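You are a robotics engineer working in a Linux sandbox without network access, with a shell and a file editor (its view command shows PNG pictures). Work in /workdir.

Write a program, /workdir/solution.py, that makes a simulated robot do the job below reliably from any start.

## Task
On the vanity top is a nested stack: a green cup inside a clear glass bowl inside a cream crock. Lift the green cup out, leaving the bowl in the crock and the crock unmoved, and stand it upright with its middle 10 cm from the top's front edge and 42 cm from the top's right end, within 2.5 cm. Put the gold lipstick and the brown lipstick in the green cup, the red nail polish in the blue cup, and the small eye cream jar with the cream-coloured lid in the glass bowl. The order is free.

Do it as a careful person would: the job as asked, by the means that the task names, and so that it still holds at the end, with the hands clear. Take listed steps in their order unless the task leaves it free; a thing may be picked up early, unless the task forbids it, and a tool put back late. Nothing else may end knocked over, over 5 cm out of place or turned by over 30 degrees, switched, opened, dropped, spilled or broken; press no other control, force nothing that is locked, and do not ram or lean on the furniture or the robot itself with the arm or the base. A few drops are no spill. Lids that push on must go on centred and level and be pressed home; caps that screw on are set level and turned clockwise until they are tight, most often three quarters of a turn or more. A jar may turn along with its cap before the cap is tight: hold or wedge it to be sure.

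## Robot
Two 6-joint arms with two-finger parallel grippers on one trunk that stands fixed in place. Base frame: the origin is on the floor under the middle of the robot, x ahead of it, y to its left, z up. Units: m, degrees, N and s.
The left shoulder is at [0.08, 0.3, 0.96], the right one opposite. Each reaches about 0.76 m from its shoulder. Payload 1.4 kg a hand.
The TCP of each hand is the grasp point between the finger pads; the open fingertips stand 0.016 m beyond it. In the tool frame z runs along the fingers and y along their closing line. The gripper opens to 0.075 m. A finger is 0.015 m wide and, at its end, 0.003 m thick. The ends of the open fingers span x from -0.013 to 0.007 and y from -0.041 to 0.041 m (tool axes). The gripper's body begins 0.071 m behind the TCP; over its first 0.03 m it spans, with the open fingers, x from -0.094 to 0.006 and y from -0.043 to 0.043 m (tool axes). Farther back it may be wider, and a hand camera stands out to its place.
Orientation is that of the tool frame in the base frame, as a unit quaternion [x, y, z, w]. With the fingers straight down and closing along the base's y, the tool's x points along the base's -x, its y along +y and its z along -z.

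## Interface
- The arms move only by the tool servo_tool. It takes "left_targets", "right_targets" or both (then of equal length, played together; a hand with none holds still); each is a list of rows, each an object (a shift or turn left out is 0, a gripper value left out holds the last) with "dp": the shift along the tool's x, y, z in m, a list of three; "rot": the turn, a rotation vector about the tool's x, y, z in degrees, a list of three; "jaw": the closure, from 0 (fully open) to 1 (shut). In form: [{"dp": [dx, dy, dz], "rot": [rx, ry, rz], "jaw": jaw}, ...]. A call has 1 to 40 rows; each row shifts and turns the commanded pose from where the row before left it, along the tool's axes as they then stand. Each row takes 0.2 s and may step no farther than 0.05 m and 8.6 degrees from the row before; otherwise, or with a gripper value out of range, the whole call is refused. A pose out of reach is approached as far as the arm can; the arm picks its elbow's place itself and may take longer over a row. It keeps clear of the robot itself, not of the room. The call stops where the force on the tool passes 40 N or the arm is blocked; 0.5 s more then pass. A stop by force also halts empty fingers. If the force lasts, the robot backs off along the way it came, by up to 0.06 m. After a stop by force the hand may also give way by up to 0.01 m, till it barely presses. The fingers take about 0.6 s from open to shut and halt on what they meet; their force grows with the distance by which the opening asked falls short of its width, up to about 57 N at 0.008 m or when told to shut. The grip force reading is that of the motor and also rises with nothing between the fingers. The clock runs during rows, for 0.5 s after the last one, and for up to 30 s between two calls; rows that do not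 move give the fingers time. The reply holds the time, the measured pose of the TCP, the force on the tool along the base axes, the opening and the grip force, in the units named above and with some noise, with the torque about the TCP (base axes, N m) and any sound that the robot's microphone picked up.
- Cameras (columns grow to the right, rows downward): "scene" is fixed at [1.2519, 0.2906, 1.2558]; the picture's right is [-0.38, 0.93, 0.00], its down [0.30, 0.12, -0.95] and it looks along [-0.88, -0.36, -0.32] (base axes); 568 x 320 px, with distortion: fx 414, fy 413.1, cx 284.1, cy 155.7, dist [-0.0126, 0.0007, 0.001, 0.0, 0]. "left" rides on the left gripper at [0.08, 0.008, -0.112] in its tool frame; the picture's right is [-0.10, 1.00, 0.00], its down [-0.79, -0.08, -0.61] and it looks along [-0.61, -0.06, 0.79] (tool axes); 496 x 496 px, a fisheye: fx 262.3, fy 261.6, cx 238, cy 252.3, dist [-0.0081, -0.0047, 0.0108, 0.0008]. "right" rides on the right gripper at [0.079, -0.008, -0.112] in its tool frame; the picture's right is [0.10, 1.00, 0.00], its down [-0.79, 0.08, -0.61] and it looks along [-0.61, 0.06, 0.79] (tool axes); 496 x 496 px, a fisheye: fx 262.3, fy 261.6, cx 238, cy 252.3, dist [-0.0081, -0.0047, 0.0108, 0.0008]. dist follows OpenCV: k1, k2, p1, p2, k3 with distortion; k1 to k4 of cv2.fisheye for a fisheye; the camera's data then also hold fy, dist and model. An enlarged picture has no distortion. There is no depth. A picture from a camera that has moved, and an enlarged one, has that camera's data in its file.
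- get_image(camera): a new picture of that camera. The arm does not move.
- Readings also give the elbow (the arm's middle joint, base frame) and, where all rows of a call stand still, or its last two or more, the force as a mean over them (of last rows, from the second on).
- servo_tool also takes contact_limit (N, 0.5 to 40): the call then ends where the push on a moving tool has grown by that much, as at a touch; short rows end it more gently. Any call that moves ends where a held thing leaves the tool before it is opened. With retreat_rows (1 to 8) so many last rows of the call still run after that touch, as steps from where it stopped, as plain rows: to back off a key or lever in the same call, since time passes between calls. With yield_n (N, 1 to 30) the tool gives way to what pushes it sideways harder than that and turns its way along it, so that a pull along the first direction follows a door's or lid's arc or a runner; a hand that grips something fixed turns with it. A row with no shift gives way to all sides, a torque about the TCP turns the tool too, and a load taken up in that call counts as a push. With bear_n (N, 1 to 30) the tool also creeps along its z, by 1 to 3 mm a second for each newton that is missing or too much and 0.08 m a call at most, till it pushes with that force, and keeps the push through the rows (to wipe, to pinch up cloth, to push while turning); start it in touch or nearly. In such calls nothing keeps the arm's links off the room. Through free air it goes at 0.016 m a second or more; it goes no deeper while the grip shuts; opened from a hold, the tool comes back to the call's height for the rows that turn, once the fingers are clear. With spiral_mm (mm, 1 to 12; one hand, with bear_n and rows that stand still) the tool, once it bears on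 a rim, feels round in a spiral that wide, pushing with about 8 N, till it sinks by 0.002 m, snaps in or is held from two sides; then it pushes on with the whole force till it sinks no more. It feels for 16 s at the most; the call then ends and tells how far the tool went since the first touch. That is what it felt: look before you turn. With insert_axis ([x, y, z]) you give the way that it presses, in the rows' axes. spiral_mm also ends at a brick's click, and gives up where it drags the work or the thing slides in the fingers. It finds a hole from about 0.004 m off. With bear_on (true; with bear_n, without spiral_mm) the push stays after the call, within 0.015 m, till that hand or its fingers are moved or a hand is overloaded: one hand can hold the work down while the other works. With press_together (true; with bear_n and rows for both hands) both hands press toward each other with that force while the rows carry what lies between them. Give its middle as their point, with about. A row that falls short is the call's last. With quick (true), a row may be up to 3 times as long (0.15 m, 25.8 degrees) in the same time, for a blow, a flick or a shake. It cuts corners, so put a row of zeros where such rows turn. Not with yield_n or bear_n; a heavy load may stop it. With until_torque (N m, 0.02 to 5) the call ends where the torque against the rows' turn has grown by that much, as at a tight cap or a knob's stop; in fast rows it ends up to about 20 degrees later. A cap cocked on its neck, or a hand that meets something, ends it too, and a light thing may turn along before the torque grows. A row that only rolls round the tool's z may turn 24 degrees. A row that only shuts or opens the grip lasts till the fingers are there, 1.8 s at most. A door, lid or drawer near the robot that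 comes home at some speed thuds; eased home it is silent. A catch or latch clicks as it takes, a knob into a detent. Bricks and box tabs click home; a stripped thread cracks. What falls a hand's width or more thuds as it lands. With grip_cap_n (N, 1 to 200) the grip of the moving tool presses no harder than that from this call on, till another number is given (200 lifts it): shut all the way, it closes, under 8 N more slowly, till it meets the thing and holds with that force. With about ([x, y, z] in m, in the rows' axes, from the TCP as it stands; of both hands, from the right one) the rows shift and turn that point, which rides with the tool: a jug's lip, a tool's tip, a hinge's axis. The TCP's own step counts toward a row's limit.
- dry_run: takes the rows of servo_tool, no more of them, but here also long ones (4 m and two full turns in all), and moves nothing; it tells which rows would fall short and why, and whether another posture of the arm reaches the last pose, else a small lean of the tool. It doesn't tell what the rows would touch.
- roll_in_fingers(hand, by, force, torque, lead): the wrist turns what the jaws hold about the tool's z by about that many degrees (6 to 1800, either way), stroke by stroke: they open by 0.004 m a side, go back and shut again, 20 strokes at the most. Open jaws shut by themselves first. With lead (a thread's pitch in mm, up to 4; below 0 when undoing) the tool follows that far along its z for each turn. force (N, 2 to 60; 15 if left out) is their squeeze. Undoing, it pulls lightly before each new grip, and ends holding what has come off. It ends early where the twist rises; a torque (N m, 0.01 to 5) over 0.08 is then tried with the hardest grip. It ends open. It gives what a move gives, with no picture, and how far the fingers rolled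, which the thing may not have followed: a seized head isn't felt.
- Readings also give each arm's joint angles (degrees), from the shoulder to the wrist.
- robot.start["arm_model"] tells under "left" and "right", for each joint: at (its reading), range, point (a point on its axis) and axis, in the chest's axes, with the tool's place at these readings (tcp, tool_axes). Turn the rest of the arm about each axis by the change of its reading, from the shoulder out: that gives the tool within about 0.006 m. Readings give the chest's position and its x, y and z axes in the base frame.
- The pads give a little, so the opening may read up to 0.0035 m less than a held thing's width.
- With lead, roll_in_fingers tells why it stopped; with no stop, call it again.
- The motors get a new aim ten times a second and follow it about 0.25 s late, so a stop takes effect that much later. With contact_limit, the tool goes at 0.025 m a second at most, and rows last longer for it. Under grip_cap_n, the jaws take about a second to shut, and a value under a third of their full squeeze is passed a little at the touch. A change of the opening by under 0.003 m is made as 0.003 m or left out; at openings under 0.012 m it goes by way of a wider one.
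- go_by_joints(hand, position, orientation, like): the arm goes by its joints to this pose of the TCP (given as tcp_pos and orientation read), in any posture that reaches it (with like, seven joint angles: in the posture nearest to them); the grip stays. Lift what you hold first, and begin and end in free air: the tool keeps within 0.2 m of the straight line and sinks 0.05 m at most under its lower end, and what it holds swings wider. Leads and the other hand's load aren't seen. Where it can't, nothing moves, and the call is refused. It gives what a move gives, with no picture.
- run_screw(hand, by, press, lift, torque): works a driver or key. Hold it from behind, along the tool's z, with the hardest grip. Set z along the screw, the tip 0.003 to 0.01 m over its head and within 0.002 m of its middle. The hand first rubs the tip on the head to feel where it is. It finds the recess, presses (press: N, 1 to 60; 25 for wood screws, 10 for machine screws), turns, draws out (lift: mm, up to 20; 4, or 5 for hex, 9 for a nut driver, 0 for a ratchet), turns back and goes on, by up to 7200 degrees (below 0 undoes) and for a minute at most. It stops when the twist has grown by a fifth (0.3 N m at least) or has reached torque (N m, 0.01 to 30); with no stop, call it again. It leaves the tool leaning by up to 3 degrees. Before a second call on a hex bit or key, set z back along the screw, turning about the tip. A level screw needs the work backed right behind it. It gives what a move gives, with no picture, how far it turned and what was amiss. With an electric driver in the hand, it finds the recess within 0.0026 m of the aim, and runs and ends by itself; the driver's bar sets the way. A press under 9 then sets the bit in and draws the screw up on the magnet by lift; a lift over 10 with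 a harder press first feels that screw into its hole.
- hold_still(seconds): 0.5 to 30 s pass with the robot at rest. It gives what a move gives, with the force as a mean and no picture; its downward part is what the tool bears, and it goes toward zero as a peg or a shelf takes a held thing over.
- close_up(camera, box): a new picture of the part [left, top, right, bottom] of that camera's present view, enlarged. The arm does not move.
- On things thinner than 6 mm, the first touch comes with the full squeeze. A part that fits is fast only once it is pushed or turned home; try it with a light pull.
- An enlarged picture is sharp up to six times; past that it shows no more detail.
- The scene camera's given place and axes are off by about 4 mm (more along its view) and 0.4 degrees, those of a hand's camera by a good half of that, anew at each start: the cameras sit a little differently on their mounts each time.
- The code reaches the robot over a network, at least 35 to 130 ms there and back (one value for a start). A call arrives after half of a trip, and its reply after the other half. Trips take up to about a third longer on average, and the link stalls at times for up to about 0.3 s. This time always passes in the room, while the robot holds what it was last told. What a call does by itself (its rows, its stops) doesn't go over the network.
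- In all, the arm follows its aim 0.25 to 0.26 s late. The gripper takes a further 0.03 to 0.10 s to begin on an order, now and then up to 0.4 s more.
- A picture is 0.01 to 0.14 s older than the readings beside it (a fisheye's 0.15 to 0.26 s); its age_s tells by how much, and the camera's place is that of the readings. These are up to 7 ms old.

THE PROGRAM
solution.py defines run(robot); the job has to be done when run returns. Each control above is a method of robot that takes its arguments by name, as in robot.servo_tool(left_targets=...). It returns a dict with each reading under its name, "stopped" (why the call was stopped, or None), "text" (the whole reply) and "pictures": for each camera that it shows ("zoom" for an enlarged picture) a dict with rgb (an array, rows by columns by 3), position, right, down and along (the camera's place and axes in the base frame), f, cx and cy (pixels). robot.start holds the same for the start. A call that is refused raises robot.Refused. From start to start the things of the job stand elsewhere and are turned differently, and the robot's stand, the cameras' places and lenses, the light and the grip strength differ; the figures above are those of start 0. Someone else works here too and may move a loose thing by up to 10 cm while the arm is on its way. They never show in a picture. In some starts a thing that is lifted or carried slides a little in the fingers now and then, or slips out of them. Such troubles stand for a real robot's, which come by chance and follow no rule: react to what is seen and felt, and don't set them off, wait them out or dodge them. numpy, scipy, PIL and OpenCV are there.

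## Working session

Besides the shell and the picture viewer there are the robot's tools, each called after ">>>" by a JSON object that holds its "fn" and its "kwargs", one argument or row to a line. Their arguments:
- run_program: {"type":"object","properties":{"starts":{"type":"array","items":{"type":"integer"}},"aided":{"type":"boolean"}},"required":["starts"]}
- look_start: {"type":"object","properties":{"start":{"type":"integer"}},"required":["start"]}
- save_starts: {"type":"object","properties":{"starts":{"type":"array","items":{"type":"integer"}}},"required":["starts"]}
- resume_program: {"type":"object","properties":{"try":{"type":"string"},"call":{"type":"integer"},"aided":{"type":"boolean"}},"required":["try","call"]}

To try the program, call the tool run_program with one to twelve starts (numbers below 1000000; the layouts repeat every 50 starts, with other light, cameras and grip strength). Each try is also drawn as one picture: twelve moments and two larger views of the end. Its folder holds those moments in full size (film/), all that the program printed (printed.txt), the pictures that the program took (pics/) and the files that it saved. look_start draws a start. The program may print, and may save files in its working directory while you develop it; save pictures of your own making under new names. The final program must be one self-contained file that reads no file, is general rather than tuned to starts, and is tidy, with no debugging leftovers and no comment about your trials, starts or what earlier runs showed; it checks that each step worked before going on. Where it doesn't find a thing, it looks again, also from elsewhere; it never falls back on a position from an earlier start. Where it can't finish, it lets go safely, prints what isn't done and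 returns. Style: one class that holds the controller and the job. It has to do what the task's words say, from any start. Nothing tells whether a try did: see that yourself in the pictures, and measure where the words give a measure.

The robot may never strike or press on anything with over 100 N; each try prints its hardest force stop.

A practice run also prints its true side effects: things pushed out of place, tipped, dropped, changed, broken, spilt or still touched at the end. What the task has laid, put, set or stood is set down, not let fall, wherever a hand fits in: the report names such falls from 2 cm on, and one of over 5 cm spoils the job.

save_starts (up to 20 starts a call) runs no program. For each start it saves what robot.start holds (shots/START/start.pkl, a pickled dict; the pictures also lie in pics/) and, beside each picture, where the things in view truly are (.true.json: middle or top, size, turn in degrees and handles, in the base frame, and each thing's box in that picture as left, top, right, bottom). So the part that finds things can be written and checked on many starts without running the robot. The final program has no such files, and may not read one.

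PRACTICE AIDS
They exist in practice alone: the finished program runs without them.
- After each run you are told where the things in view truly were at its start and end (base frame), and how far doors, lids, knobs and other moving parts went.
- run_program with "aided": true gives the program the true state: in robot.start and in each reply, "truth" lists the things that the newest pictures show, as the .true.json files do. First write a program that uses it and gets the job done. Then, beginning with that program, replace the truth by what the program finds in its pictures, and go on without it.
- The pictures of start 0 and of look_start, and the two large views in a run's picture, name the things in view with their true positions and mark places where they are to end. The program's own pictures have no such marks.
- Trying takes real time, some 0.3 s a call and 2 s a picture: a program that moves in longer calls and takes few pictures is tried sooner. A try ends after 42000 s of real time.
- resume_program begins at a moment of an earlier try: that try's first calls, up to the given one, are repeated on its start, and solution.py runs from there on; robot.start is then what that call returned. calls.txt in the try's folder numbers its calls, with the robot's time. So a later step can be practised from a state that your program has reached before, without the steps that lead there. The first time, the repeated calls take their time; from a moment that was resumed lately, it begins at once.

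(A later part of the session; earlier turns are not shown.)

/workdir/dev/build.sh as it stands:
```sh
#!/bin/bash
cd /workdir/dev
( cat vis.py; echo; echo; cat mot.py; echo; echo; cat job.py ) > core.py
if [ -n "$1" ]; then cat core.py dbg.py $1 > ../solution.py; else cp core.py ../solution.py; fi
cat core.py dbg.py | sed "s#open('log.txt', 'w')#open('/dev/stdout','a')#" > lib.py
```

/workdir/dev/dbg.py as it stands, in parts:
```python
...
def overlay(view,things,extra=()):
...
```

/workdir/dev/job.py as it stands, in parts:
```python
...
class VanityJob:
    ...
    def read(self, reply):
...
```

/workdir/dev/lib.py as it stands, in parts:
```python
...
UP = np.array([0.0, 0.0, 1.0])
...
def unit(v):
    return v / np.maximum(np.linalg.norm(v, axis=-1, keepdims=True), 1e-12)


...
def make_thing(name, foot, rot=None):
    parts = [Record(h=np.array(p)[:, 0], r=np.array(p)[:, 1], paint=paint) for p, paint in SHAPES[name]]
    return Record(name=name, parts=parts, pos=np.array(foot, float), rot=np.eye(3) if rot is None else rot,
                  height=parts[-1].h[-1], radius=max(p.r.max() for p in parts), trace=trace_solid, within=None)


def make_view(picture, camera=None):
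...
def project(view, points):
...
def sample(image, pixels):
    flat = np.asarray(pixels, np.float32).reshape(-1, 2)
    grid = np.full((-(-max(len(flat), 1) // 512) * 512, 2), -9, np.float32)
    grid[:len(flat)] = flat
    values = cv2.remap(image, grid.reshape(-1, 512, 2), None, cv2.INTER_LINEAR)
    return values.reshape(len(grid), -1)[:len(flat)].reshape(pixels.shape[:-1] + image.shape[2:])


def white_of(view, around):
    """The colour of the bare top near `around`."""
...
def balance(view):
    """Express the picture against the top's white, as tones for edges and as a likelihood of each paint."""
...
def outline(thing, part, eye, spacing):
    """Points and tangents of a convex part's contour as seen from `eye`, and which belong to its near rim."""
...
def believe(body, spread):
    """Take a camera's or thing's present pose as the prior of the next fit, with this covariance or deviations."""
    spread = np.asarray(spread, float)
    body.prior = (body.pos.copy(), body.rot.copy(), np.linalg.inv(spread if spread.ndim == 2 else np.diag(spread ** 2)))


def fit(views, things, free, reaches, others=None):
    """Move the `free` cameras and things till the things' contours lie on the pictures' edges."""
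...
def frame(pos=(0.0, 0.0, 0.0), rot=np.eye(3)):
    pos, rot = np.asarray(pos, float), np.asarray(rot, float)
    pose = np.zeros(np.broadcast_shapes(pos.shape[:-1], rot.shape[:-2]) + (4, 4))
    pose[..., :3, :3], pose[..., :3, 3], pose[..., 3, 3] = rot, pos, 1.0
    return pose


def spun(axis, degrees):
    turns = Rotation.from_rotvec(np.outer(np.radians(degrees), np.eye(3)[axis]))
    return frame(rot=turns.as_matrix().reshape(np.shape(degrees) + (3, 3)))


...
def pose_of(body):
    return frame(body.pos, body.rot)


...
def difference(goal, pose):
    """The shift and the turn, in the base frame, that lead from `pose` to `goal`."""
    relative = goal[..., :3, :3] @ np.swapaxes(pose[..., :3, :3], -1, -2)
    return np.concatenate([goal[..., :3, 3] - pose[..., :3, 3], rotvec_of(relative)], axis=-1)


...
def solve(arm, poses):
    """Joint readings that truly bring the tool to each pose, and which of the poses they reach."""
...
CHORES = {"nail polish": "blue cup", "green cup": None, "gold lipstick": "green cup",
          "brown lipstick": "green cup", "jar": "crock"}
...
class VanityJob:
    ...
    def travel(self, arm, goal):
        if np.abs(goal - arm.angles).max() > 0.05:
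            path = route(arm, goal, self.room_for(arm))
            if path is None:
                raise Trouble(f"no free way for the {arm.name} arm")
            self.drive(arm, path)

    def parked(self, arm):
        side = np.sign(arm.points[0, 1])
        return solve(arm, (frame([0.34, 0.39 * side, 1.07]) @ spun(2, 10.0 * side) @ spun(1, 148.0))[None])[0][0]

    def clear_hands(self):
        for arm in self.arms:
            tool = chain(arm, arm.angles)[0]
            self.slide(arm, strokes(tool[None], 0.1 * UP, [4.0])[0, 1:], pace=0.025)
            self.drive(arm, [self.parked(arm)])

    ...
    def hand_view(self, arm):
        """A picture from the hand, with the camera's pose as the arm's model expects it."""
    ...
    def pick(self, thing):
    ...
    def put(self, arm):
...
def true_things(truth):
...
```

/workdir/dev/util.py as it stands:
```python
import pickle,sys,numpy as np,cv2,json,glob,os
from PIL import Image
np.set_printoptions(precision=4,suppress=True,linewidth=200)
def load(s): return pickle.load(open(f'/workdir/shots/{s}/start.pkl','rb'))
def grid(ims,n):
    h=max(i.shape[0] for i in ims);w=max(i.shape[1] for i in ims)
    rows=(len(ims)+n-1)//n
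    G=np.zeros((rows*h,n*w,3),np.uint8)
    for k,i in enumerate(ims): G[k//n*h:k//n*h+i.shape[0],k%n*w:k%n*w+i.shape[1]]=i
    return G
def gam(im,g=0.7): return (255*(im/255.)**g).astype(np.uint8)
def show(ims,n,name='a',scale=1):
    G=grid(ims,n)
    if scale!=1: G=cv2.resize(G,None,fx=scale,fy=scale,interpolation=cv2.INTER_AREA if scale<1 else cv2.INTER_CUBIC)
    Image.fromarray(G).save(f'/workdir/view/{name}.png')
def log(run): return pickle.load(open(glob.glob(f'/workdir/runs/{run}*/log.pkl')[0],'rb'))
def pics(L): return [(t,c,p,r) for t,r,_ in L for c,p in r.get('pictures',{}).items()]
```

```bash
cd /workdir/runs/008_start0 && cat log.txt; ls
```

```text
  drive 1 l err(tool) [-0.3, 0.5, -0.6] dq [-0.0, -6.1, -14.8, 16.9, -0.0, -0.0] eq [-0.05, 0.13, -0.32, 0.25, 0.1, 0.1] F [2.2, 0.6, -1.2]
  drive 2 l err(tool) [2.1, -0.5, 0.3] dq [-19.3, -32.5, 19.3, -14.2, -5.4, -7.7] eq [0.11, -0.25, 0.45, -0.01, 0.17, 0.2] F [2.6, 0.1, 2.1]
  drive 3 r err(tool) [-0.9, -0.8, -2.2] dq [-0.0, -6.2, -14.7, 16.9, -0.0, -0.0] eq [-0.14, 0.05, -0.61, 0.4, -0.01, 0.02] F [-0.6, 1.1, -1.7]
  drive 4 r err(tool) [0.6, -1.1, 1.4] dq [-19.1, -32.5, 19.4, -14.2, -5.3, -7.8] eq [-0.08, 0.0, 0.34, -0.31, 0.2, -0.16] F [2.2, -0.1, 2.1]
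  drive 5 l err(tool) [-1.0, -3.0, -1.1] dq [53.5, 33.9, -41.1, 10.7, 4.8, 7.8] eq [0.37, 0.02, -0.32, 0.09, -0.0, 0.39] F [-4.0, 3.9, -4.2]
look 1 call 6 left jump [-2.5, 4.9, -5.4] [ 1.72  1.74 -0.51] sd [1.1, 1.2, 1.1] [] errs [-0.2  0.7 -0.   1.8  0.1 -0.8] [0.9, -0.3, 1.3]
   truth []
  drive 7 l err(tool) [1.9, 1.2, -0.2] dq [-53.8, -34.6, 41.5, -12.8, -5.1, -7.7] eq [-0.18, -0.35, 0.44, -0.06, 0.12, -0.24] F [3.0, -0.2, 2.8]
  drive 8 r err(tool) [-0.2, -0.2, 0.3] dq [51.2, 33.7, -41.1, 11.0, 4.8, 8.2] eq [-0.03, -0.17, 0.34, -0.34, 0.02, 0.12] F [-3.4, -2.7, -4.2]
look 2 call 9 right jump [-0.7, -1.5, 2.3] [-2.25 -1.05  3.49] sd [0.7, 0.8, 0.9] [] errs [ 0.7  0.  -0.5  0.7  0.9 -3.6] [0.8, -0.3, 0.8]
Traceback (most recent call last):
  File "solution.py", line 971, in run
    j.travel(arm,solve(arm,P[None])[0][0]); j.look(arm); j.travel(arm,j.parked(arm))
                                            ~~~~~~^^^^^
  File "solution.py", line 959, in look
    if s.robot.truth: say('   truth',[(x['name'][:9],x['centre'],x['foot_top_z'][0],x['tilt']) for x in s.robot.truth if 'centre' in x and (x['name'],x['centre']) not in s.known and 'cap' not in x['name'] and 'lid' not in x['name']]); s.known+=[(x['name'],x.get('centre')) for x in s.robot.truth]
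                                                                 ~^^^^^^^^^^^^^^
KeyError: 'foot_top_z'

calls.txt
film
film.png
log.pkl
log.txt
pics
printed.txt
solution.py
v01.jpg
```

```bash
cd /workdir/dev && sed -i "s/x\['foot_top_z'\]\[0\],x\['tilt'\]) for x in s.robot.truth if 'centre' in x and/x['foot_top_z'][0],x['tilt']) for x in s.robot.truth if 'foot_top_z' in x and/" x1.py && ./build.sh x1.py && wc -l vis.py mot.py job.py
```

```text
  432 vis.py
  181 mot.py
  285 job.py
  898 total
```

>>> {"fn": "run_program", "kwargs": {
  "starts": [0],
  "aided": true
}}

```text
start 0: the program ran to its end; ended at 163 s after 90 calls; force stops 0; side effects: lipstick pink/cap is still touched; picture: runs/009_start0/film.png
truly, at the start (base frame, m): tumbler middle [0.636, -0.099, 0.92], turned -135.0 degrees; right vanity top top [0.643, -0.064, 0.86], turned -135.0 degrees; eye cream jar middle [0.523, -0.014, 0.878], turned -135.0 degrees; glass blending bowl middle [0.636, -0.099, 0.892], turned -135.0 degrees; lipstick middle [0.566, 0.057, 0.893], turned -135.0 degrees; nail polish bottle middle [0.389, -0.12, 0.878], turned -135.0 degrees; rinse cup middle [0.512, -0.192, 0.908], turned 76.0 degrees; lipstick middle [0.445, -0.064, 0.893], turned -135.0 degrees; nail polish cap middle [0.389, -0.12, 0.913], turned -135.0 degrees; lipstick cap middle [0.445, -0.064, 0.91], turned -135.0 degrees; lipstick cap middle [0.566, 0.057, 0.91], turned -135.0 degrees; salt crock middle [0.636, -0.099, 0.898], turned -135.0 degrees; eye cream jar lid middle [0.523, -0.014, 0.893], turned -135.0 degrees; right vanity drawer middle [0.568, -0.105, 0.705], slid to 0.0 (shut 0.0, open 0.328); right tip-out tray middle [0.734, 0.277, 0.717], turned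 to -0.0 degrees (shut 0.0, open 40.0); room spray middle [0.783, -0.32, 0.981], turned -175.0 degrees
truly, at the end (base frame, m): tumbler middle [0.667, 0.105, 0.908], turned -131.0 degrees; right vanity top top [0.643, -0.064, 0.86], turned -135.0 degrees; eye cream jar middle [0.523, -0.014, 0.878], turned -135.0 degrees; glass blending bowl middle [0.636, -0.099, 0.892], turned -135.0 degrees; lipstick middle [0.541, 0.144, 0.917], turned -156.0 degrees; rinse cup middle [0.51, -0.194, 0.908], turned 79.0 degrees; lipstick middle [0.445, -0.064, 0.893], turned -135.0 degrees; lipstick cap middle [0.544, 0.14, 0.933], turned -156.0 degrees; eye cream jar lid middle [0.523, -0.014, 0.893], turned -135.0 degrees; lipstick cap middle [0.445, -0.064, 0.91], turned -135.0 degrees; salt crock middle [0.636, -0.099, 0.898], turned -135.0 degrees; right tip-out tray middle [0.734, 0.277, 0.717], turned to -0.0 degrees (shut 0.0, open 40.0); right vanity drawer middle [0.568, -0.105, 0.705], slid to 0.0 (shut 0.0, open 0.328); curl mist spray middle [0.882, -0.161, 0.947], turned -155.0 degrees; deodorant bottle middle [0.842, -0.202, 0.922], turned 155.0 degrees
truly, parts that move: right vanity drawer slides from 0 (shut) to 328 (open) mm: 0 at the start, 0 to 0 on the way, 0 at the end; right tip-out tray turns from 0 (shut) to 40 (open) degrees: -0 at the start, -0 to -0 on the way, -0 at the end; room spray button slides from 0 (shut) to 3 (open) mm: -0 at the start, -0 to -0 on the way, -0 at the end; detangler spray button slides from 0 (shut) to 6 (open) mm: -0 at the start, -0 to -0 on the way, -0 at the end; curl mist spray button slides from 0 (shut) to 6 (open) mm: -0 at the start, -0 to -0 on the way, -0 at the end
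```

```bash
cd /workdir/runs/009_start0 && tail -n +12 log.txt | grep -v '^  drive' | cut -c1-230; cat > /workdir/dev/vv.py <<'EOF'
import sys,glob,cv2
from util import *
run=glob.glob(f'/workdir/runs/{sys.argv[1]}*')[0]; ks=sys.argv[2].split(',')
ims=[]
for k in ks:
    im=cv2.imread(f'{run}/v{int(k):02d}.jpg')[...,::-1]
    if im.shape[0]==496: im=im[::-1,::-1]
    im=im.copy(); cv2.putText(im,k,(5,20),0,0.7,(255,255,255),2); ims.append(im)
show(ims,min(len(ims),int(sys.argv[3]) if len(sys.argv)>3 else 4),'a',float(sys.argv[4]) if len(sys.argv)>4 else 1)
EOF
cd /workdir/dev; python vv.py 009_start0 3,5,6,8,10,12,13,15 4 0.85
```

```text
PLAN nail polish right 0.7 [30.     0.058  1.     0.   ] 4.1 [0.    0.    0.    0.015 0.    0.    0.   ] 2.6 s
  jaws 11 0.042 -> 0.042 0.1
look 3 call 13 right jump [-1.6, -1.0, -0.6] [ 0.13  0.18 -0.08] sd [0.5, 0.7, 0.8] [('nail polish', [389.0, -119.8, 860.0])] errs [ 0.6 -0.3  0.2  0.4  0.7 -3.5] [0.8, -0.4, 1.9]
   truth []
look 4 call 15 right jump [0.3, -0.4, -0.3] [-0.12  0.22 -0.02] sd [0.5, 0.6, 0.6] [('nail polish', [389.3, -119.7, 860.0])] errs [ 0.5 -0.1 -0.1  0.8  0.7 -3.6] [0.9, -0.4, 1.5]
   truth []
 settle 3 [1.1, 0.2, 1.6] [-0.1  0.4  0.1]
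look 5 call 20 right jump [0.1, -0.1, -0.3] [-0.03 -0.03  0.19] sd [0.4, 0.6, 0.5] [('nail polish', [389.6, -119.7, 860.0])] errs [ 0.5 -0.  -0.1  0.7  0.6 -3.8] [0.8, -0.6, 1.5]
   truth []
 settle 0 [-0.5, -0.3, 0.9] [ 0.  -0.   0.2]
  jaws 21 0.0 -> 0.0145 16.6
look 6 call 23 right jump [0.0, 0.2, -0.3] [ 0.02  0.08 -0.27] sd [0.5, 0.7, 0.6] [] errs [ 0.5  0.  -0.1  0.7  0.7 -3.5] [0.8, -0.3, 1.5]
   hold tcp [-11.7, -7.8, 67.4] axis in tool [-0.592  0.017 -0.806] foot [28.5, -0.3, 62.6] world [392.4, -118.7, 878.5] [0.09 0.07 0.99] w 0.0145
   truth [('nail poli', [0.388, -0.121, 0.902], 0.884, 0)]
look 7 call 25 right jump [-0.8, 1.9, 1.5] [-0.22 -0.77  0.57] sd [0.6, 0.8, 0.7] [('blue cup', [513.2, -192.2, 860.0])] errs [ 0.8  0.1 -0.7  0.6  0.8 -4. ] [-1.8, 0.2, -0.3]
   hold tcp [-18.5, -12.4, 64.9] axis in tool [-0.711  0.036 -0.702] foot [30.6, -0.9, 61.4] world [508.3, -193.2, 974.1] [0.26 0.08 0.96] w 0.0145
   truth [('nail poli', [0.505, -0.192, 0.999], 0.981, 1)]
 settle 3 [0.9, -0.2, 1.6] [0.7 0.2 0.1]
look 8 call 31 right jump [-1.2, -2.2, -2.2] [ 0.02 -0.23 -0.29] sd [0.5, 0.6, 0.5] [('blue cup', [511.9, -191.4, 860.0])] errs [ 0.3 -0.3  0.4 -0.4  0.8 -4.1] [-2.5, 1.5, -0.2]
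   hold tcp [-20.9, -12.7, 65.2] axis in tool [-0.73   0.023 -0.683] foot [30.9, -1.1, 62.4] world [516.1, -192.3, 897.7] [0.16 0.03 0.99] w 0.0145
   truth [('nail poli', [0.508, -0.197, 0.921], 0.901, 7), ('detangler', [0.82, -0.257, 0.974], 0.86, 0)]
 settle 1 [1.8, 0.2, 1.1] [ 0.1  0.2 -0.1]
  jaws 34 0.0245 -> 0.0245 0.1
look 9 call 36 right jump [-0.7, 1.2, 0.6] [-0.18 -0.08 -0.15] sd [0.4, 0.4, 0.4] [] errs [ 0.5 -0.5  0.5 -0.3  1.1 -4. ] [-2.4, 2.5, -0.6]
   truth [('nail poli', [0.507, -0.192, 0.882], 0.864, 0), ('rinse cup', [0.51, -0.194, 0.908], 0.86, 0)]
PLAN green cup left 4.0 [62.     0.076 15.    10.   ] 0.4 [0. 0. 0. 0. 0. 0. 0.] 1.2 s
  jaws 38 0.075 -> 0.075 0.1
look 10 call 40 left jump [5.5, 0.1, -5.1] [ 0.32 -0.07 -0.07] sd [0.3, 0.2, 0.2] [('green cup', [642.6, -99.0, 872.0])] errs [-0.8  1.7 -1.5  2.1 -0.4 -1.4] [-0.4, -2.4, -2.4]
   truth [('deodorant', [0.842, -0.202, 0.922], 0.86, 0), ('curl mist', [0.882, -0.161, 0.947], 0.86, 0)]
look 11 call 42 left jump [0.5, -1.4, 0.4] [-0.15 -0.   -0.05] sd [0.4, 0.5, 0.4] [('green cup', [641.3, -99.1, 872.0])] errs [-0.7  1.2 -0.6  1.6 -0.4 -1.3] [1.5, -3.4, -1.9]
   truth []
 settle 4 [0.5, 0.6, -0.3] [-0.3  0.3 -0.1]
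look 12 call 48 left jump [0.0, 0.3, 0.0] [-0.21  0.06  0.07] sd [0.4, 0.5, 0.4] [('green cup', [641.7, -99.5, 872.0])] errs [-0.7  1.3 -0.8  1.6 -0.4 -1.1] [1.2, -3.1, -2.0]
   truth [('tumbler', [0.637, -0.099, 0.919], 0.872, 0)]
 settle 6 [-3.8, -0.5, -1.1] [-0.7 -1.  -0.2]
  jaws 55 0.0 -> 0.0694 16.6
look 13 call 57 left jump [-1.6, 1.1, -3.0] [0.36 0.5  0.05] sd [0.4, 0.6, 0.5] [] errs [-0.7  1.  -0.   1.8 -0.4 -1. ] [1.3, -3.1, -2.1]
   hold tcp [-4.9, 1.7, 82.3] axis in tool [-0.897 -0.009 -0.442] foot [71.5, 0.9, 41.0] world [642.6, -97.8, 912.4] [-0.08 -0.    1.  ] w 0.0692
   truth [('tumbler', [0.637, -0.097, 0.958], 0.905, 7)]
look 14 call 59 left jump [0.6, 1.6, 0.9] [-0.78 -0.5  -0.78] sd [0.4, 0.7, 0.5] [] errs [-1.3  1.   0.3  0.9 -1.9 -1.2] [-0.2, -3.5, -2.5]
   hold tcp [-5.2, 1.4, 82.5] axis in tool [-0.902 -0.006 -0.431] foot [72.1, 0.9, 40.4] world [652.8, 118.7, 868.4] [ 0.06 -0.02  1.  ] w 0.0694
   truth [('tumbler', [0.658, 0.115, 0.923], 0.875, 1), ('toothbrus', [0.945, -0.112, 0.939], 0.86, 55)]
 settle 2 [2.6, 0.2, -0.1] [0.4 1.2 0.2]
look 15 call 64 left jump [-1.4, 5.9, 2.8] [ 0.1   0.03 -0.25] sd [0.3, 0.4, 0.3] [] errs [-1.9  0.5  0.9  0.7 -2.6 -1.6] [-0.7, -2.4, -0.1]
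   hold tcp [-3.3, 1.6, 82.3] axis in tool [-0.889 -0.022 -0.458] foot [71.5, 1.4, 41.0] world [658.1, 114.7, 855.4] [-0.   -0.02  1.  ] w 0.0694
   truth [('tumbler', [0.66, 0.111, 0.908], 0.859, 2)]
 settle 4 [1.9, 0.2, -0.5] [ 0.2  0.9 -0. ]
  jaws 70 0.075 -> 0.075 0.2
look 16 call 72 left jump [-0.9, 1.6, 0.8] [-0.26  0.02  0.14] sd [0.3, 0.4, 0.5] [] errs [-2.   0.1  1.4  0.7 -2.6 -1.4] [-0.2, -1.7, -0.2]
   truth [('tumbler', [0.667, 0.105, 0.908], 0.86, 0)]
PLAN gold lipstick left 0.9 [38.     0.063  1.     0.   ] 7.3 [ 0.      7.     12.      0.015   0.0115  0.      0.    ] 2.8 s
  jaws 73 0.046 -> 0.046 0.1
look 17 call 75 left jump [-0.9, 0.2, 3.8] [ 1.17 -0.36  0.49] sd [0.5, 0.5, 0.5] [('gold lipstick', [568.2, 60.5, 860.0])] errs [-1.2  0.   1.1  1.2 -0.9 -1.2] [0.6, 0.0, 2.2]
   truth []
look 18 call 77 left jump [-1.1, -3.1, -0.1] [0.55 0.09 0.21] sd [0.4, 0.4, 0.4] [('gold lipstick', [569.1, 58.8, 860.0])] errs [-0.7  0.2  0.9  1.5 -0.1 -0.9] [1.2, -0.9, 3.5]
   truth []
 settle 5 [-0.2, 0.1, 1.2] [ 0.4 -0.6  0.1]
look 19 call 84 left jump [-0.8, -0.5, -0.6] [0.25 0.2  0.14] sd [0.3, 0.4, 0.4] [('gold lipstick', [569.2, 57.7, 860.0])] errs [-0.5  0.2  1.   1.7  0.2 -0.7] [1.7, -1.3, 3.7]
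   truth []
 settle 1 [0.6, -0.8, 0.1] [ 0.2 -0.   0.2]
  jaws 86 0.0 -> 0.0202 16.7
look 20 call 88 left jump [-0.1, -0.5, -1.0] [0.   0.02 0.18] sd [0.4, 0.4, 0.4] [] errs [-0.5  0.3  1.1  1.6  0.3 -0.5] [1.6, -1.4, 3.7]
   hold tcp [8.9, -4.9, 63.4] axis in tool [-0.343  0.003 -0.939] foot [31.3, 0.6, 56.1] world [574.3, 56.2, 888.9] [-0.28  0.13  0.95] w 0.0202
   truth [('lipstick', [0.566, 0.057, 0.92], 0.887, 1)]
look 21 call 90 left jump [1.0, -1.5, 1.2] [-0.41 -0.3   0.  ] sd [0.8, 0.7, 0.7] [('green cup', [663.4, 109.0, 860.0])] errs [-0.5  0.3  0.9  1.4  0.  -0.5] [1.3, -2.0, 3.6]
   hold tcp [9.0, -4.9, 63.3] axis in tool [-0.336  0.005 -0.942] foot [30.9, 0.4, 56.2] world [538.6, 148.2, 881.3] [-0.02 -0.04  1.  ] w 0.0202
   truth [('lipstick', [0.541, 0.144, 0.917], 0.882, 18)]
Traceback (most recent call last):
  File "solution.py", line 973, in run
    j.put(j.pick(j.things[n]))
    ~~~~~^^^^^^^^^^^^^^^^^^^^^
  File "solution.py", line 887, in put
    self.slide(arm, frame(self.destination(thing)) @ plan.path[-1:])
    ~~~~~~~~~~^^^^^^^^^^^^^^^^^^^^^^^^^^^^^^^^^^^^^^^^^^^^^^^^^^^^^^
  File "solution.py", line 708, in slide
    raise Trouble(f"the {arm.name} arm can't reach far enough")
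<run_path>.Trouble: the left arm can't reach far enough
```

View /workdir/view/a.png

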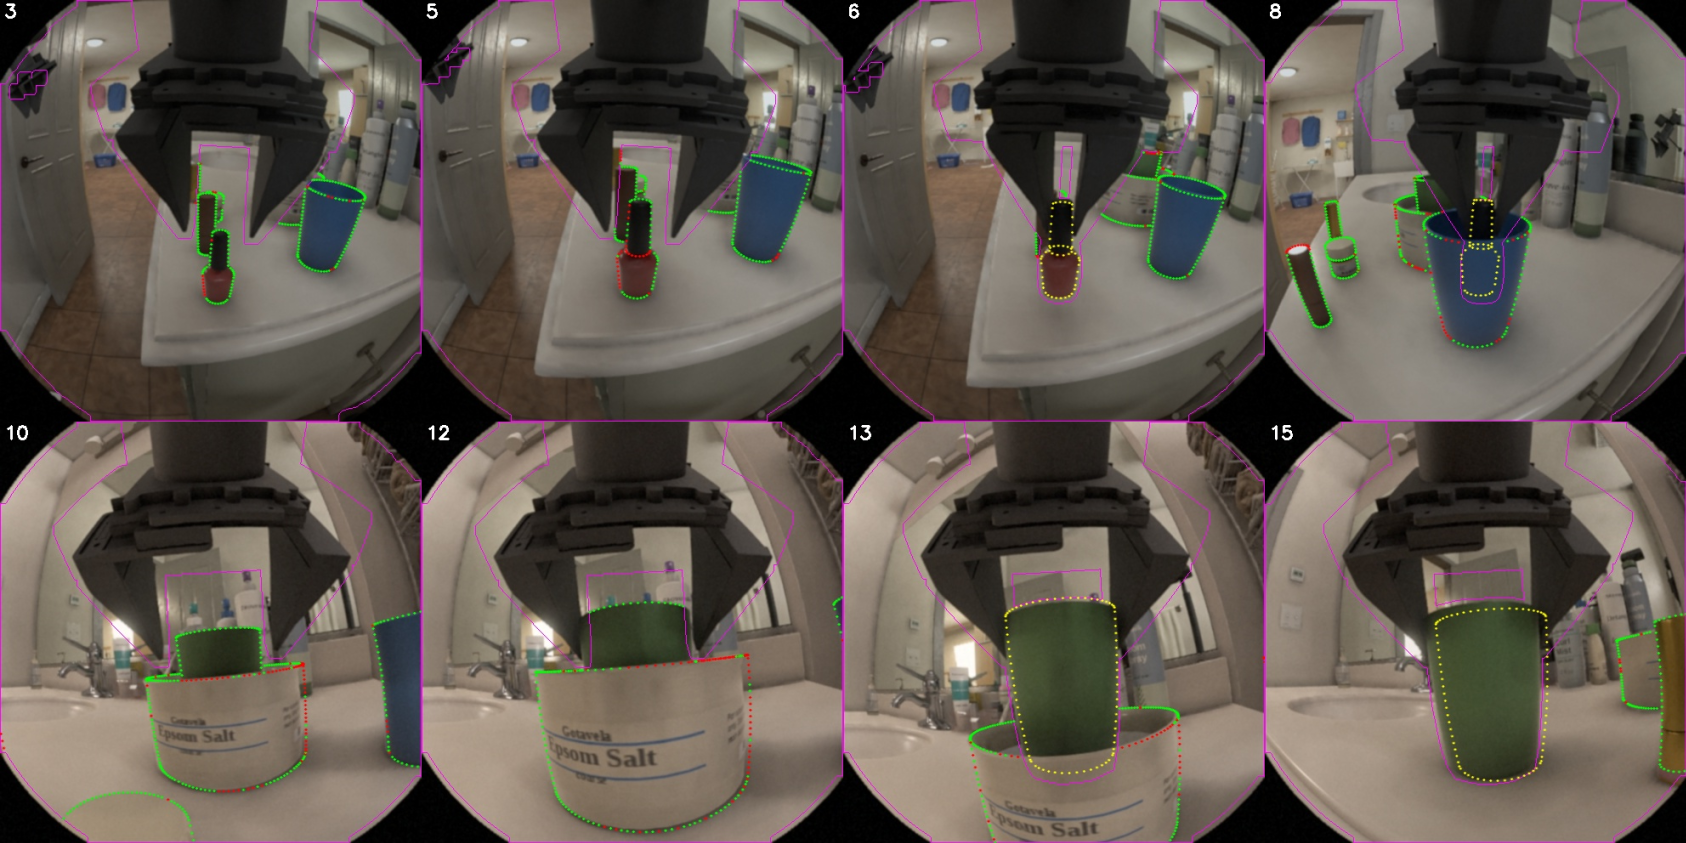

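```bash
cd /workdir/runs/009_start0 && grep '^  drive' log.txt | sed -n 22,52p | cut -c1-200; cd /workdir/dev; python - <<'EOF'
from util import *
st,D=log('009_start0')
P=[(i+1,r['pictures']) for i,(k,kw,r) in enumerate(D) if r.get('pictures')]
d=dict(P)
ims=[gam(d[n]['left']['rgb'][::-1,::-1][120:496,60:440],0.7) for n in (40,48,57)]
show(ims,3,'a',1.5)
EOF
```

```text
  drive 32 r err(tool) [1.9, 0.8, 0.5] dq [0.3, 0.8, 2.9, -4.1, -0.1, 0.3] eq [-0.04, 0.04, 0.16, 0.1, -0.35, 0.13] F [1.3, -0.2, 1.9]
  drive 33 r err(tool) [1.8, 0.2, 1.1] dq [-0.0, -0.1, -0.1, -0.2, 0.3, -0.1] eq [0.04, 0.1, 0.22, -0.08, 0.06, 0.06] F [0.8, -0.3, 1.6]
  drive 35 r err(tool) [-4.6, -0.2, -0.8] dq [0.1, -1.0, -14.8, 16.0, 0.1, -0.1] eq [0.15, 0.11, -0.6, -0.25, 0.46, -0.18] F [-3.5, -1.2, -1.9]
  drive 37 r err(tool) [-0.8, -0.0, -1.6] dq [-32.3, -26.9, 13.4, 21.0, -3.8, -8.8] eq [-0.06, -0.43, 0.11, -0.22, -0.1, -0.06] F [3.5, 0.3, 1.7]
  drive 39 l err(tool) [8.3, 2.9, 2.1] dq [59.6, 60.1, -39.4, -49.7, 22.2, 18.0] eq [-0.19, -0.04, 1.29, -0.35, -0.03, 0.03] F [-4.6, 4.6, 0.7]
  drive 41 l err(tool) [-3.9, 0.1, -2.1] dq [-0.7, 7.7, -13.8, 5.0, -0.8, -0.2] eq [-0.01, -0.6, 0.53, -0.5, -0.1, -0.22] F [-7.1, 5.7, -2.4]
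  drive 43 l err(tool) [16.9, 1.5, 5.1] dq [0.0, 0.1, 0.1, 0.7, 0.0, 0.1] eq [-0.07, 0.36, 1.76, -0.11, -0.16, 0.06] F [4.4, -4.1, 1.7]
  drive 44 l err(tool) [2.3, -0.1, 3.0] dq [0.0, -0.9, -0.5, -1.1, 0.0, -0.0] eq [-0.08, 0.52, -0.18, -0.36, -0.19, -0.0] F [-1.0, 0.7, -2.7]
  drive 45 l err(tool) [-2.5, 0.2, -1.1] dq [0.0, -0.4, -0.1, 0.6, 0.0, 0.0] eq [-0.02, -0.23, 0.02, -0.07, 0.01, 0.0] F [2.1, -1.4, -1.0]
  drive 46 l err(tool) [0.5, 0.4, -0.3] dq [0.0, 0.2, 0.1, 0.1, -0.0, 0.0] eq [-0.01, -0.08, 0.11, 0.12, 0.09, 0.19] F [-6.5, 3.7, 0.3]
  drive 47 l err(tool) [-3.1, -2.4, -2.8] dq [-0.5, 10.4, -17.1, 6.5, -0.1, -0.6] eq [0.21, -0.36, -0.09, 0.26, -0.04, -0.04] F [-7.0, 6.3, -0.8]
  drive 49 l err(tool) [18.1, 1.3, 6.6] dq [-0.0, 0.4, 0.1, -0.5, 0.5, -0.1] eq [-0.01, 0.1, 2.79, -1.04, 0.08, -0.15] F [-3.9, 3.6, -1.3]
  drive 50 l err(tool) [5.2, 1.3, 1.0] dq [-0.0, -1.0, -0.5, -0.7, -0.1, -0.0] eq [-0.12, -0.15, 0.87, 0.04, -0.29, -0.08] F [3.8, -2.9, -0.8]
  drive 51 l err(tool) [-6.9, -0.1, -2.1] dq [0.0, -0.2, -0.2, -0.5, -0.2, 0.0] eq [0.03, 0.11, -1.33, 0.58, 0.22, -0.03] F [3.5, -3.4, -0.1]
  drive 52 l err(tool) [11.2, 0.7, 1.7] dq [-0.0, 0.4, 0.2, 0.3, -0.1, 0.1] eq [-0.0, -0.13, 1.43, 0.38, -0.2, -0.07] F [-0.7, -0.1, 0.3]
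  drive 53 l err(tool) [-3.9, 0.3, -1.7] dq [-0.0, -0.4, -0.3, -1.2, 0.2, 0.0] eq [0.03, -0.02, -0.69, 0.44, 0.26, 0.04] F [2.6, -0.4, 0.2]
  drive 54 l err(tool) [-3.9, -0.6, -0.9] dq [-0.0, 0.3, 0.1, -0.0, -0.2, 0.0] eq [-0.02, -0.19, -0.09, -0.3, -0.15, -0.01] F [-7.1, 5.1, -0.7]
  drive 56 l err(tool) [31.3, -1.0, 7.8] dq [0.5, -8.6, 6.7, -6.7, 1.7, -2.4] eq [0.09, 1.42, 1.13, 1.79, -0.18, 0.26] F [7.1, -4.7, 0.0]
  drive 58 l err(tool) [17.7, 2.2, 1.4] dq [-21.5, -19.0, 36.6, -15.2, -17.7, -5.8] eq [-0.21, 0.45, 0.64, 1.94, -0.09, -0.21] F [-1.0, 0.4, -0.2]
  drive 60 l err(tool) [7.8, -0.6, 0.5] dq [0.8, -0.5, -0.4, -2.2, 1.7, 0.2] eq [0.04, 0.4, -0.45, 1.86, 0.0, 0.33] F [-2.4, 0.4, -4.0]
  drive 61 l err(tool) [6.7, -0.6, 0.2] dq [-0.0, -0.2, -0.1, -1.0, 0.2, -0.2] eq [0.07, 0.2, 0.05, 1.05, 0.04, -0.13] F [1.6, -0.3, -2.9]
  drive 62 l err(tool) [2.6, 0.2, -0.1] dq [-0.0, -0.2, -0.1, -1.0, 0.1, -0.0] eq [-0.06, 0.17, -0.4, 1.07, -0.13, 0.04] F [-1.0, 0.3, -4.4]
  drive 63 l err(tool) [11.9, -0.5, 1.1] dq [-0.0, 0.8, 3.6, -5.6, -0.2, -0.0] eq [0.03, 0.42, 0.32, 1.23, -0.09, -0.08] F [-1.2, 0.7, 0.0]
  drive 65 l err(tool) [2.6, 1.5, -1.4] dq [0.6, 0.9, -0.3, -2.6, 0.9, 0.6] eq [-0.12, -0.03, -0.52, 1.73, 0.14, 0.23] F [-5.1, 1.8, -1.7]
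  drive 66 l err(tool) [2.6, -0.6, -0.9] dq [0.0, 0.1, -0.0, -0.9, -0.4, -0.1] eq [0.04, -0.07, -0.0, 0.79, -0.07, 0.01] F [-5.3, 2.0, -1.0]
  drive 67 l err(tool) [2.1, 0.2, -1.0] dq [0.0, 0.1, -0.0, -0.8, 0.2, -0.1] eq [0.01, -0.1, 0.01, 0.69, 0.1, -0.03] F [-1.9, 1.3, -1.3]
  drive 68 l err(tool) [2.0, 0.2, -0.8] dq [0.0, 0.1, 0.0, -0.7, -0.1, -0.0] eq [-0.0, -0.07, 0.01, 0.62, 0.06, 0.01] F [-2.2, 0.2, -0.8]
  drive 69 l err(tool) [1.9, 0.1, -0.4] dq [0.0, 0.1, 0.0, -0.6, -0.1, -0.0] eq [0.0, -0.01, -0.03, 0.53, 0.05, 0.01] F [-2.1, 1.7, 1.1]
  drive 71 l err(tool) [-2.8, -1.3, 0.9] dq [-0.1, -13.4, 15.4, -2.0, -0.1, -0.0] eq [0.21, 0.11, -0.23, -0.43, 0.28, 0.05] F [4.7, -2.6, 0.4]
  drive 74 l err(tool) [-7.1, -0.3, -5.4] dq [8.7, 5.9, -25.3, 47.0, 0.8, 0.0] eq [-0.14, -0.6, -0.48, -0.13, -0.61, -0.32] F [-4.8, 3.0, -1.5]
  drive 76 l err(tool) [-5.0, 1.5, -2.0] dq [-0.9, 4.9, -0.9, -3.0, -1.3, -0.1] eq [-0.23, -0.05, -0.65, -0.02, -0.2, 0.1] F [-6.0, 1.9, -1.5]
```

View /workdir/view/a.png

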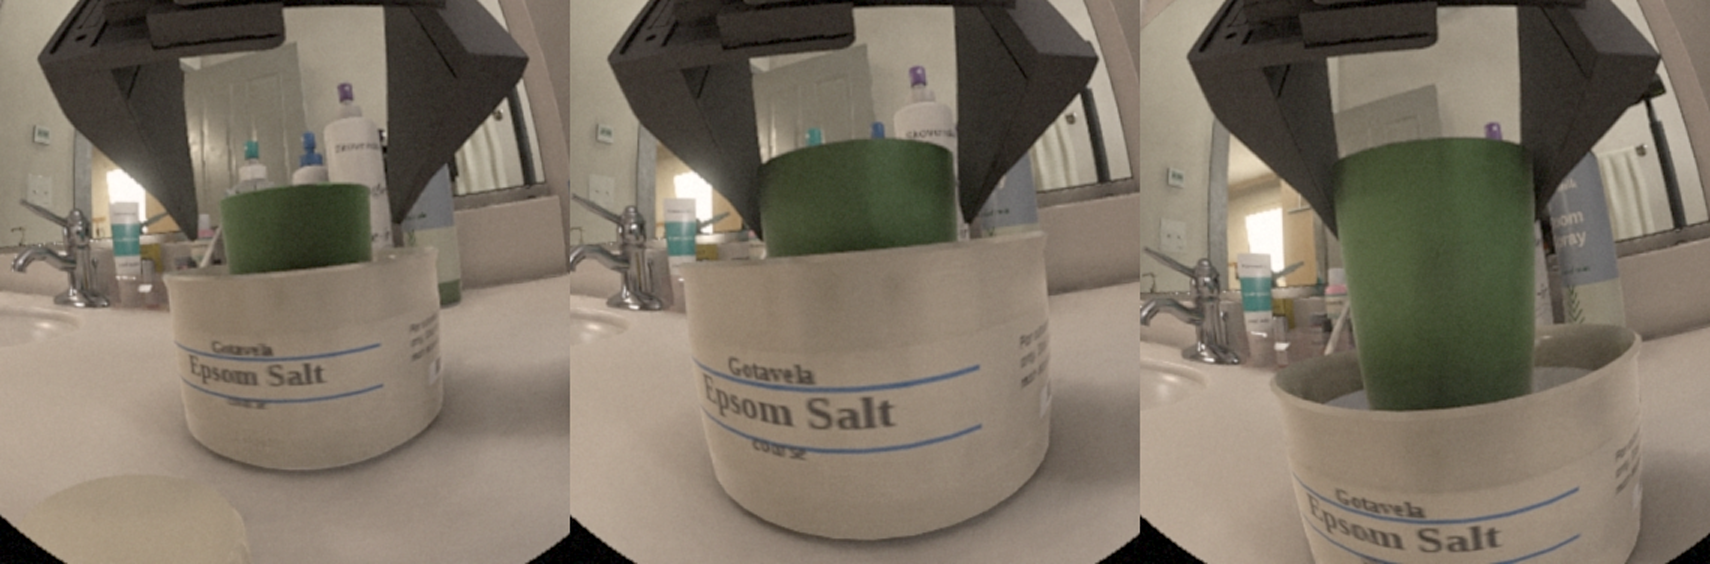

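```bash
cd /workdir/dev && cat > s1.py <<'EOF'
from lib import *
from util import log,pics,show,gam
ims=[]
for run in ['006_start0','006_start5']:
    st,L=log(run); T,top=true_things(st['truth']); th=list(T.values())
    cam=make_view(st['pictures']['scene']).camera; Z=[make_view(p,cam) for t,c,p,r in pics(L) if c=='zoom']
    for v in Z: v.white=white_of(v,T['crock'].pos); balance(v)
    believe(cam,[.005]*3+[.008]*3); fit(Z[:5],th,[cam],[40,25,12,6,3,3])
    for k,n in((0,'crock'),(2,'nail polish'),(3,'jar')):
        v=Z[k]; t=T[n]; e=unit((t.pos-cam.pos)*[1,1,0]); a=np.cross(e,UP); H=t.height
        W=0.08 if n=='crock' else 0.04; s=2*W/520
        x,z=np.meshgrid(np.arange(-W,W,s),np.arange(H/2+W,H/2-W,-s))
        im=gam(np.clip(sample(v.rgb,project(v,t.pos+x[...,None]*a+z[...,None]*UP)),0,255),0.6)
        for p in t.parts:
            P=outline(t,p,cam.pos,0.003)[0]; d=P-cam.pos; Q=cam.pos+d*(((t.pos-cam.pos)@e)/(d@e))[:,None]-t.pos
            for q in Q: cv2.circle(im,(int((q@a+W)/s),int((H/2+W-q[2])/s)),1,(0,255,255),-1)
        ims.append(im)
show(ims,3,'a')
EOF
python s1.py
```

```text
(no output)
```

View /workdir/view/a.png

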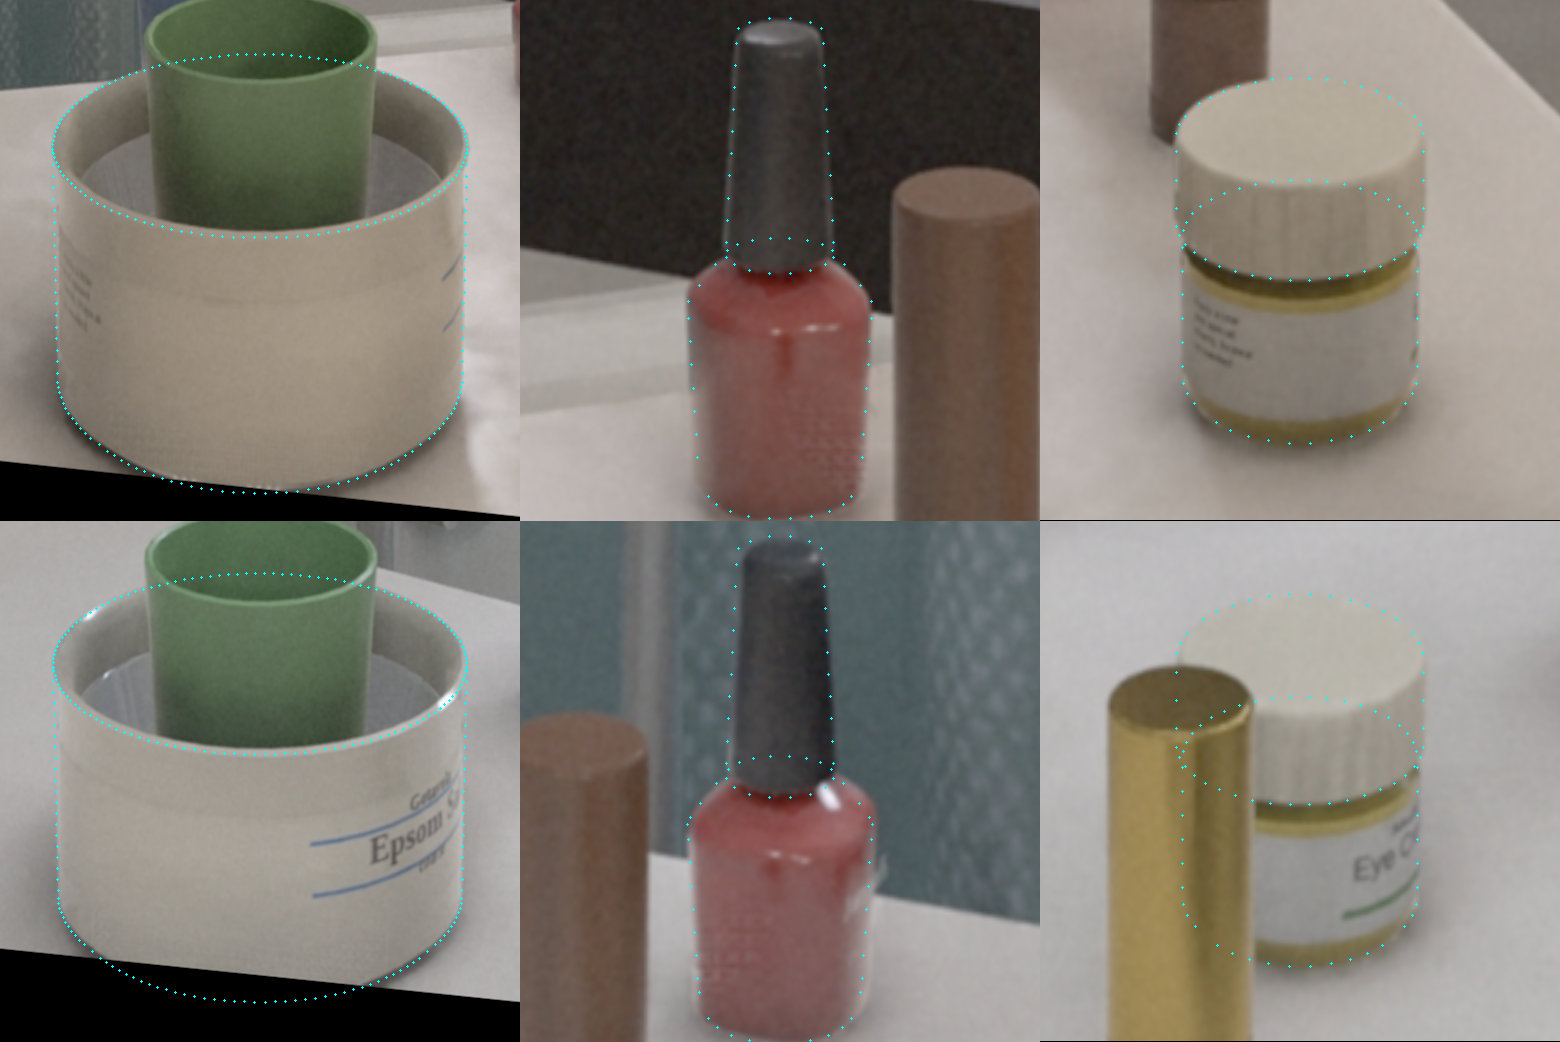

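```bash
cd /workdir/dev && python - <<'EOF'
from util import *
st,D=log('009_start0')
r=D[39][2]
print(r.keys()); 
for t in r['truth'][:6]: print(t)
print(r['text'][:600])
import json
print(json.load(open(glob.glob('/workdir/shots/0/pics/*left.true.json')[0]))[:2] if 0 else open(glob.glob('/workdir/shots/0/pics/*left.true.json')[0]).read()[:600])
EOF
ls /workdir/runs/009_start0/pics | head -8; head -5 /workdir/runs/009_start0/calls.txt
```

```text
dict_keys(['stopped', 'text', 'taken', 'truth', 'pictures'])
{'name': 'tumbler', 'centre': [0.636, -0.099, 0.92], 'size': [0.072, 0.068, 0.095], 'yaw': -135.0, 'tilt': 0, 'foot_top_z': [0.872, 0.967]}
{'name': 'right vanity top', 'top': [0.643, -0.064, 0.86], 'size': [0.46, 0.36], 'yaw': -135.0}
{'name': 'eye cream jar', 'centre': [0.523, -0.014, 0.878], 'size': [0.036, 0.036, 0.037], 'yaw': -135.0, 'tilt': 0, 'foot_top_z': [0.86, 0.897]}
{'name': 'glass blending bowl', 'centre': [0.636, -0.099, 0.892], 'size': [0.116, 0.116, 0.051], 'yaw': -135.0, 'tilt': 0, 'foot_top_z': [0.867, 0.918]}
{'name': 'lipstick', 'centre': [0.566, 0.057, 0.893], 'size': [0.021, 0.021, 0.066], 'yaw': -135.0, 'tilt': 0, 'foot_top_z': [0.86, 0.926]}
{'name': 'nail polish bottle', 'centre': [0.507, -0.192, 0.882], 'size': [0.027, 0.027, 0.036], 'yaw': -150.0, 'tilt': 0, 'foot_top_z': [0.864, 0.9]}
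taken
{"time_s": 0.0, "things": [{"name": "tumbler", "centre": [0.636, -0.099, 0.92], "size": [0.072, 0.068, 0.095], "yaw": -135.0, "tilt": 0, "foot_top_z": [0.872, 0.967], "box": [-21, 381, 39, 435]}, {"name": "right vanity top", "top": [0.643, -0.064, 0.86], "size": [0.46, 0.36], "yaw": -135.0}, {"name": "eye cream jar", "centre": [0.523, -0.014, 0.878], "size": [0.036, 0.036, 0.037], "yaw": -135.0, "tilt": 0, "foot_top_z": [0.86, 0.897], "box": [-3, 320, 30, 354]}, {"name": "glass blending bowl", "centre": [0.636, -0.099, 0.892], "size": [0.116, 0.116, 0.051], "yaw": -135.0, "tilt": 0, "foot_top_
000_left.json
000_left.png
000_right.json
000_right.png
000_scene.json
000_scene.png
008_left.json
008_left.png
1 2.6 s servo_tool
2 4.8 s servo_tool
3 7.4 s servo_tool
4 9.6 s servo_tool
5 14.5 s servo_tool
```

```bash
cd /workdir/dev && cat >> dbg.py <<'EOF'
def snapshot(j):
    tb=lambda t: None if t is None else t.name
    return dict(arms=[{k:(tb(v) if k=='held' else np.copy(v) if isinstance(v,np.ndarray) else v) for k,v in vars(a).items() if k not in('view',)} for a in j.arms],
        things={n:{k:(tb(v) if k=='within' else v) for k,v in vars(t).items() if k not in('parts','trace')} for n,t in j.things.items()},
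        top=None if j.top is None else (j.top.pos.copy(),j.top.rot.copy()),whites=dict(j.whites))
def restore(j,S):
    import copy; S=copy.deepcopy(S)
    j.things={n:make_thing(n,d['pos']) for n,d in S['things'].items()}
    for n,d in S['things'].items(): vars(j.things[n]).update(d); j.things[n].within=j.things.get(d['within'])
    for a,d in zip(j.arms,S['arms']): vars(a).update(d); a.held=j.things.get(d['held'])
    j.top=None if S['top'] is None else Record(pos=S['top'][0],rot=S['top'][1],trace=trace_top,parts=[]); j.whites=S['whites']
EOF
./build.sh x1.py; cat > r1.py <<'EOF'
from lib import *
from util import log,show
st,D=log('009_start0')
class Rep:
    start=st; n=0
    def __getattr__(s,k):
        def f(**kw): s.n+=1; return D[s.n-1][2]
        return f
SN=[]
class J(VanityJob):
    def look(s,arm,*w):
        SN.append((snapshot(s),arm.name,[x.name for x in w],D[s.robot.n][2])); return super().look(arm,*w)
j=J(Rep()); j.things,j.top=true_things(st['truth'])
try:
    j.clear_hands()
    for arm in j.arms:
        side=np.sign(arm.points[0,1]); d=j.things['jar'].pos-arm.points[0]; az=np.degrees(np.arctan2(d[1],d[0]))
        P=frame(arm.points[0]*[1,1,0]+1.08*UP)@spun(2,az)@frame([0.42,0,0])@spun(1,180-28.)
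        j.travel(arm,solve(arm,P[None])[0][0]); j.look(arm); j.travel(arm,j.parked(arm))
    for n in CHORES: j.put(j.pick(j.things[n]))
except Trouble: pass
pickle.dump((st,SN),open('sn009.pkl','wb')); print(len(SN))
EOF
python r1.py; cat > r2.py <<'EOF'
from lib import *
from util import show
st,SN=pickle.load(open('sn009.pkl','rb'))
S,h,w,rep=SN[9]
class R:
    start=st
    def get_image(s,camera): return rep
j=VanityJob(R()); restore(j,S); arm=j.arms[0]
j.things['blue cup'].pos=np.array([.510,-.194,.86])
v=j.hand_view(arm); th=list(j.things.values())
print(np.sqrt(np.diag(v.spread))); ims=[overlay(v,th)]
for r in([10,6],[8,5,4,3]):
    fit([v],th,[v.camera],r); print(difference(pose_of(v.camera),frame(*v.camera.prior[:2]))); 
ims.append(overlay(v,th))
show([i[::-1,::-1][150:] for i in ims],2,'a',1.7)
EOF
python r2.py
```

```text
21
[0.0035 0.0037 0.0043 0.0129 0.0132 0.0077]
[ 0.0037  0.0003 -0.0038  0.0099  0.0005 -0.0105]
[ 0.0031 -0.0003 -0.0032  0.0127  0.0033 -0.0062]
```

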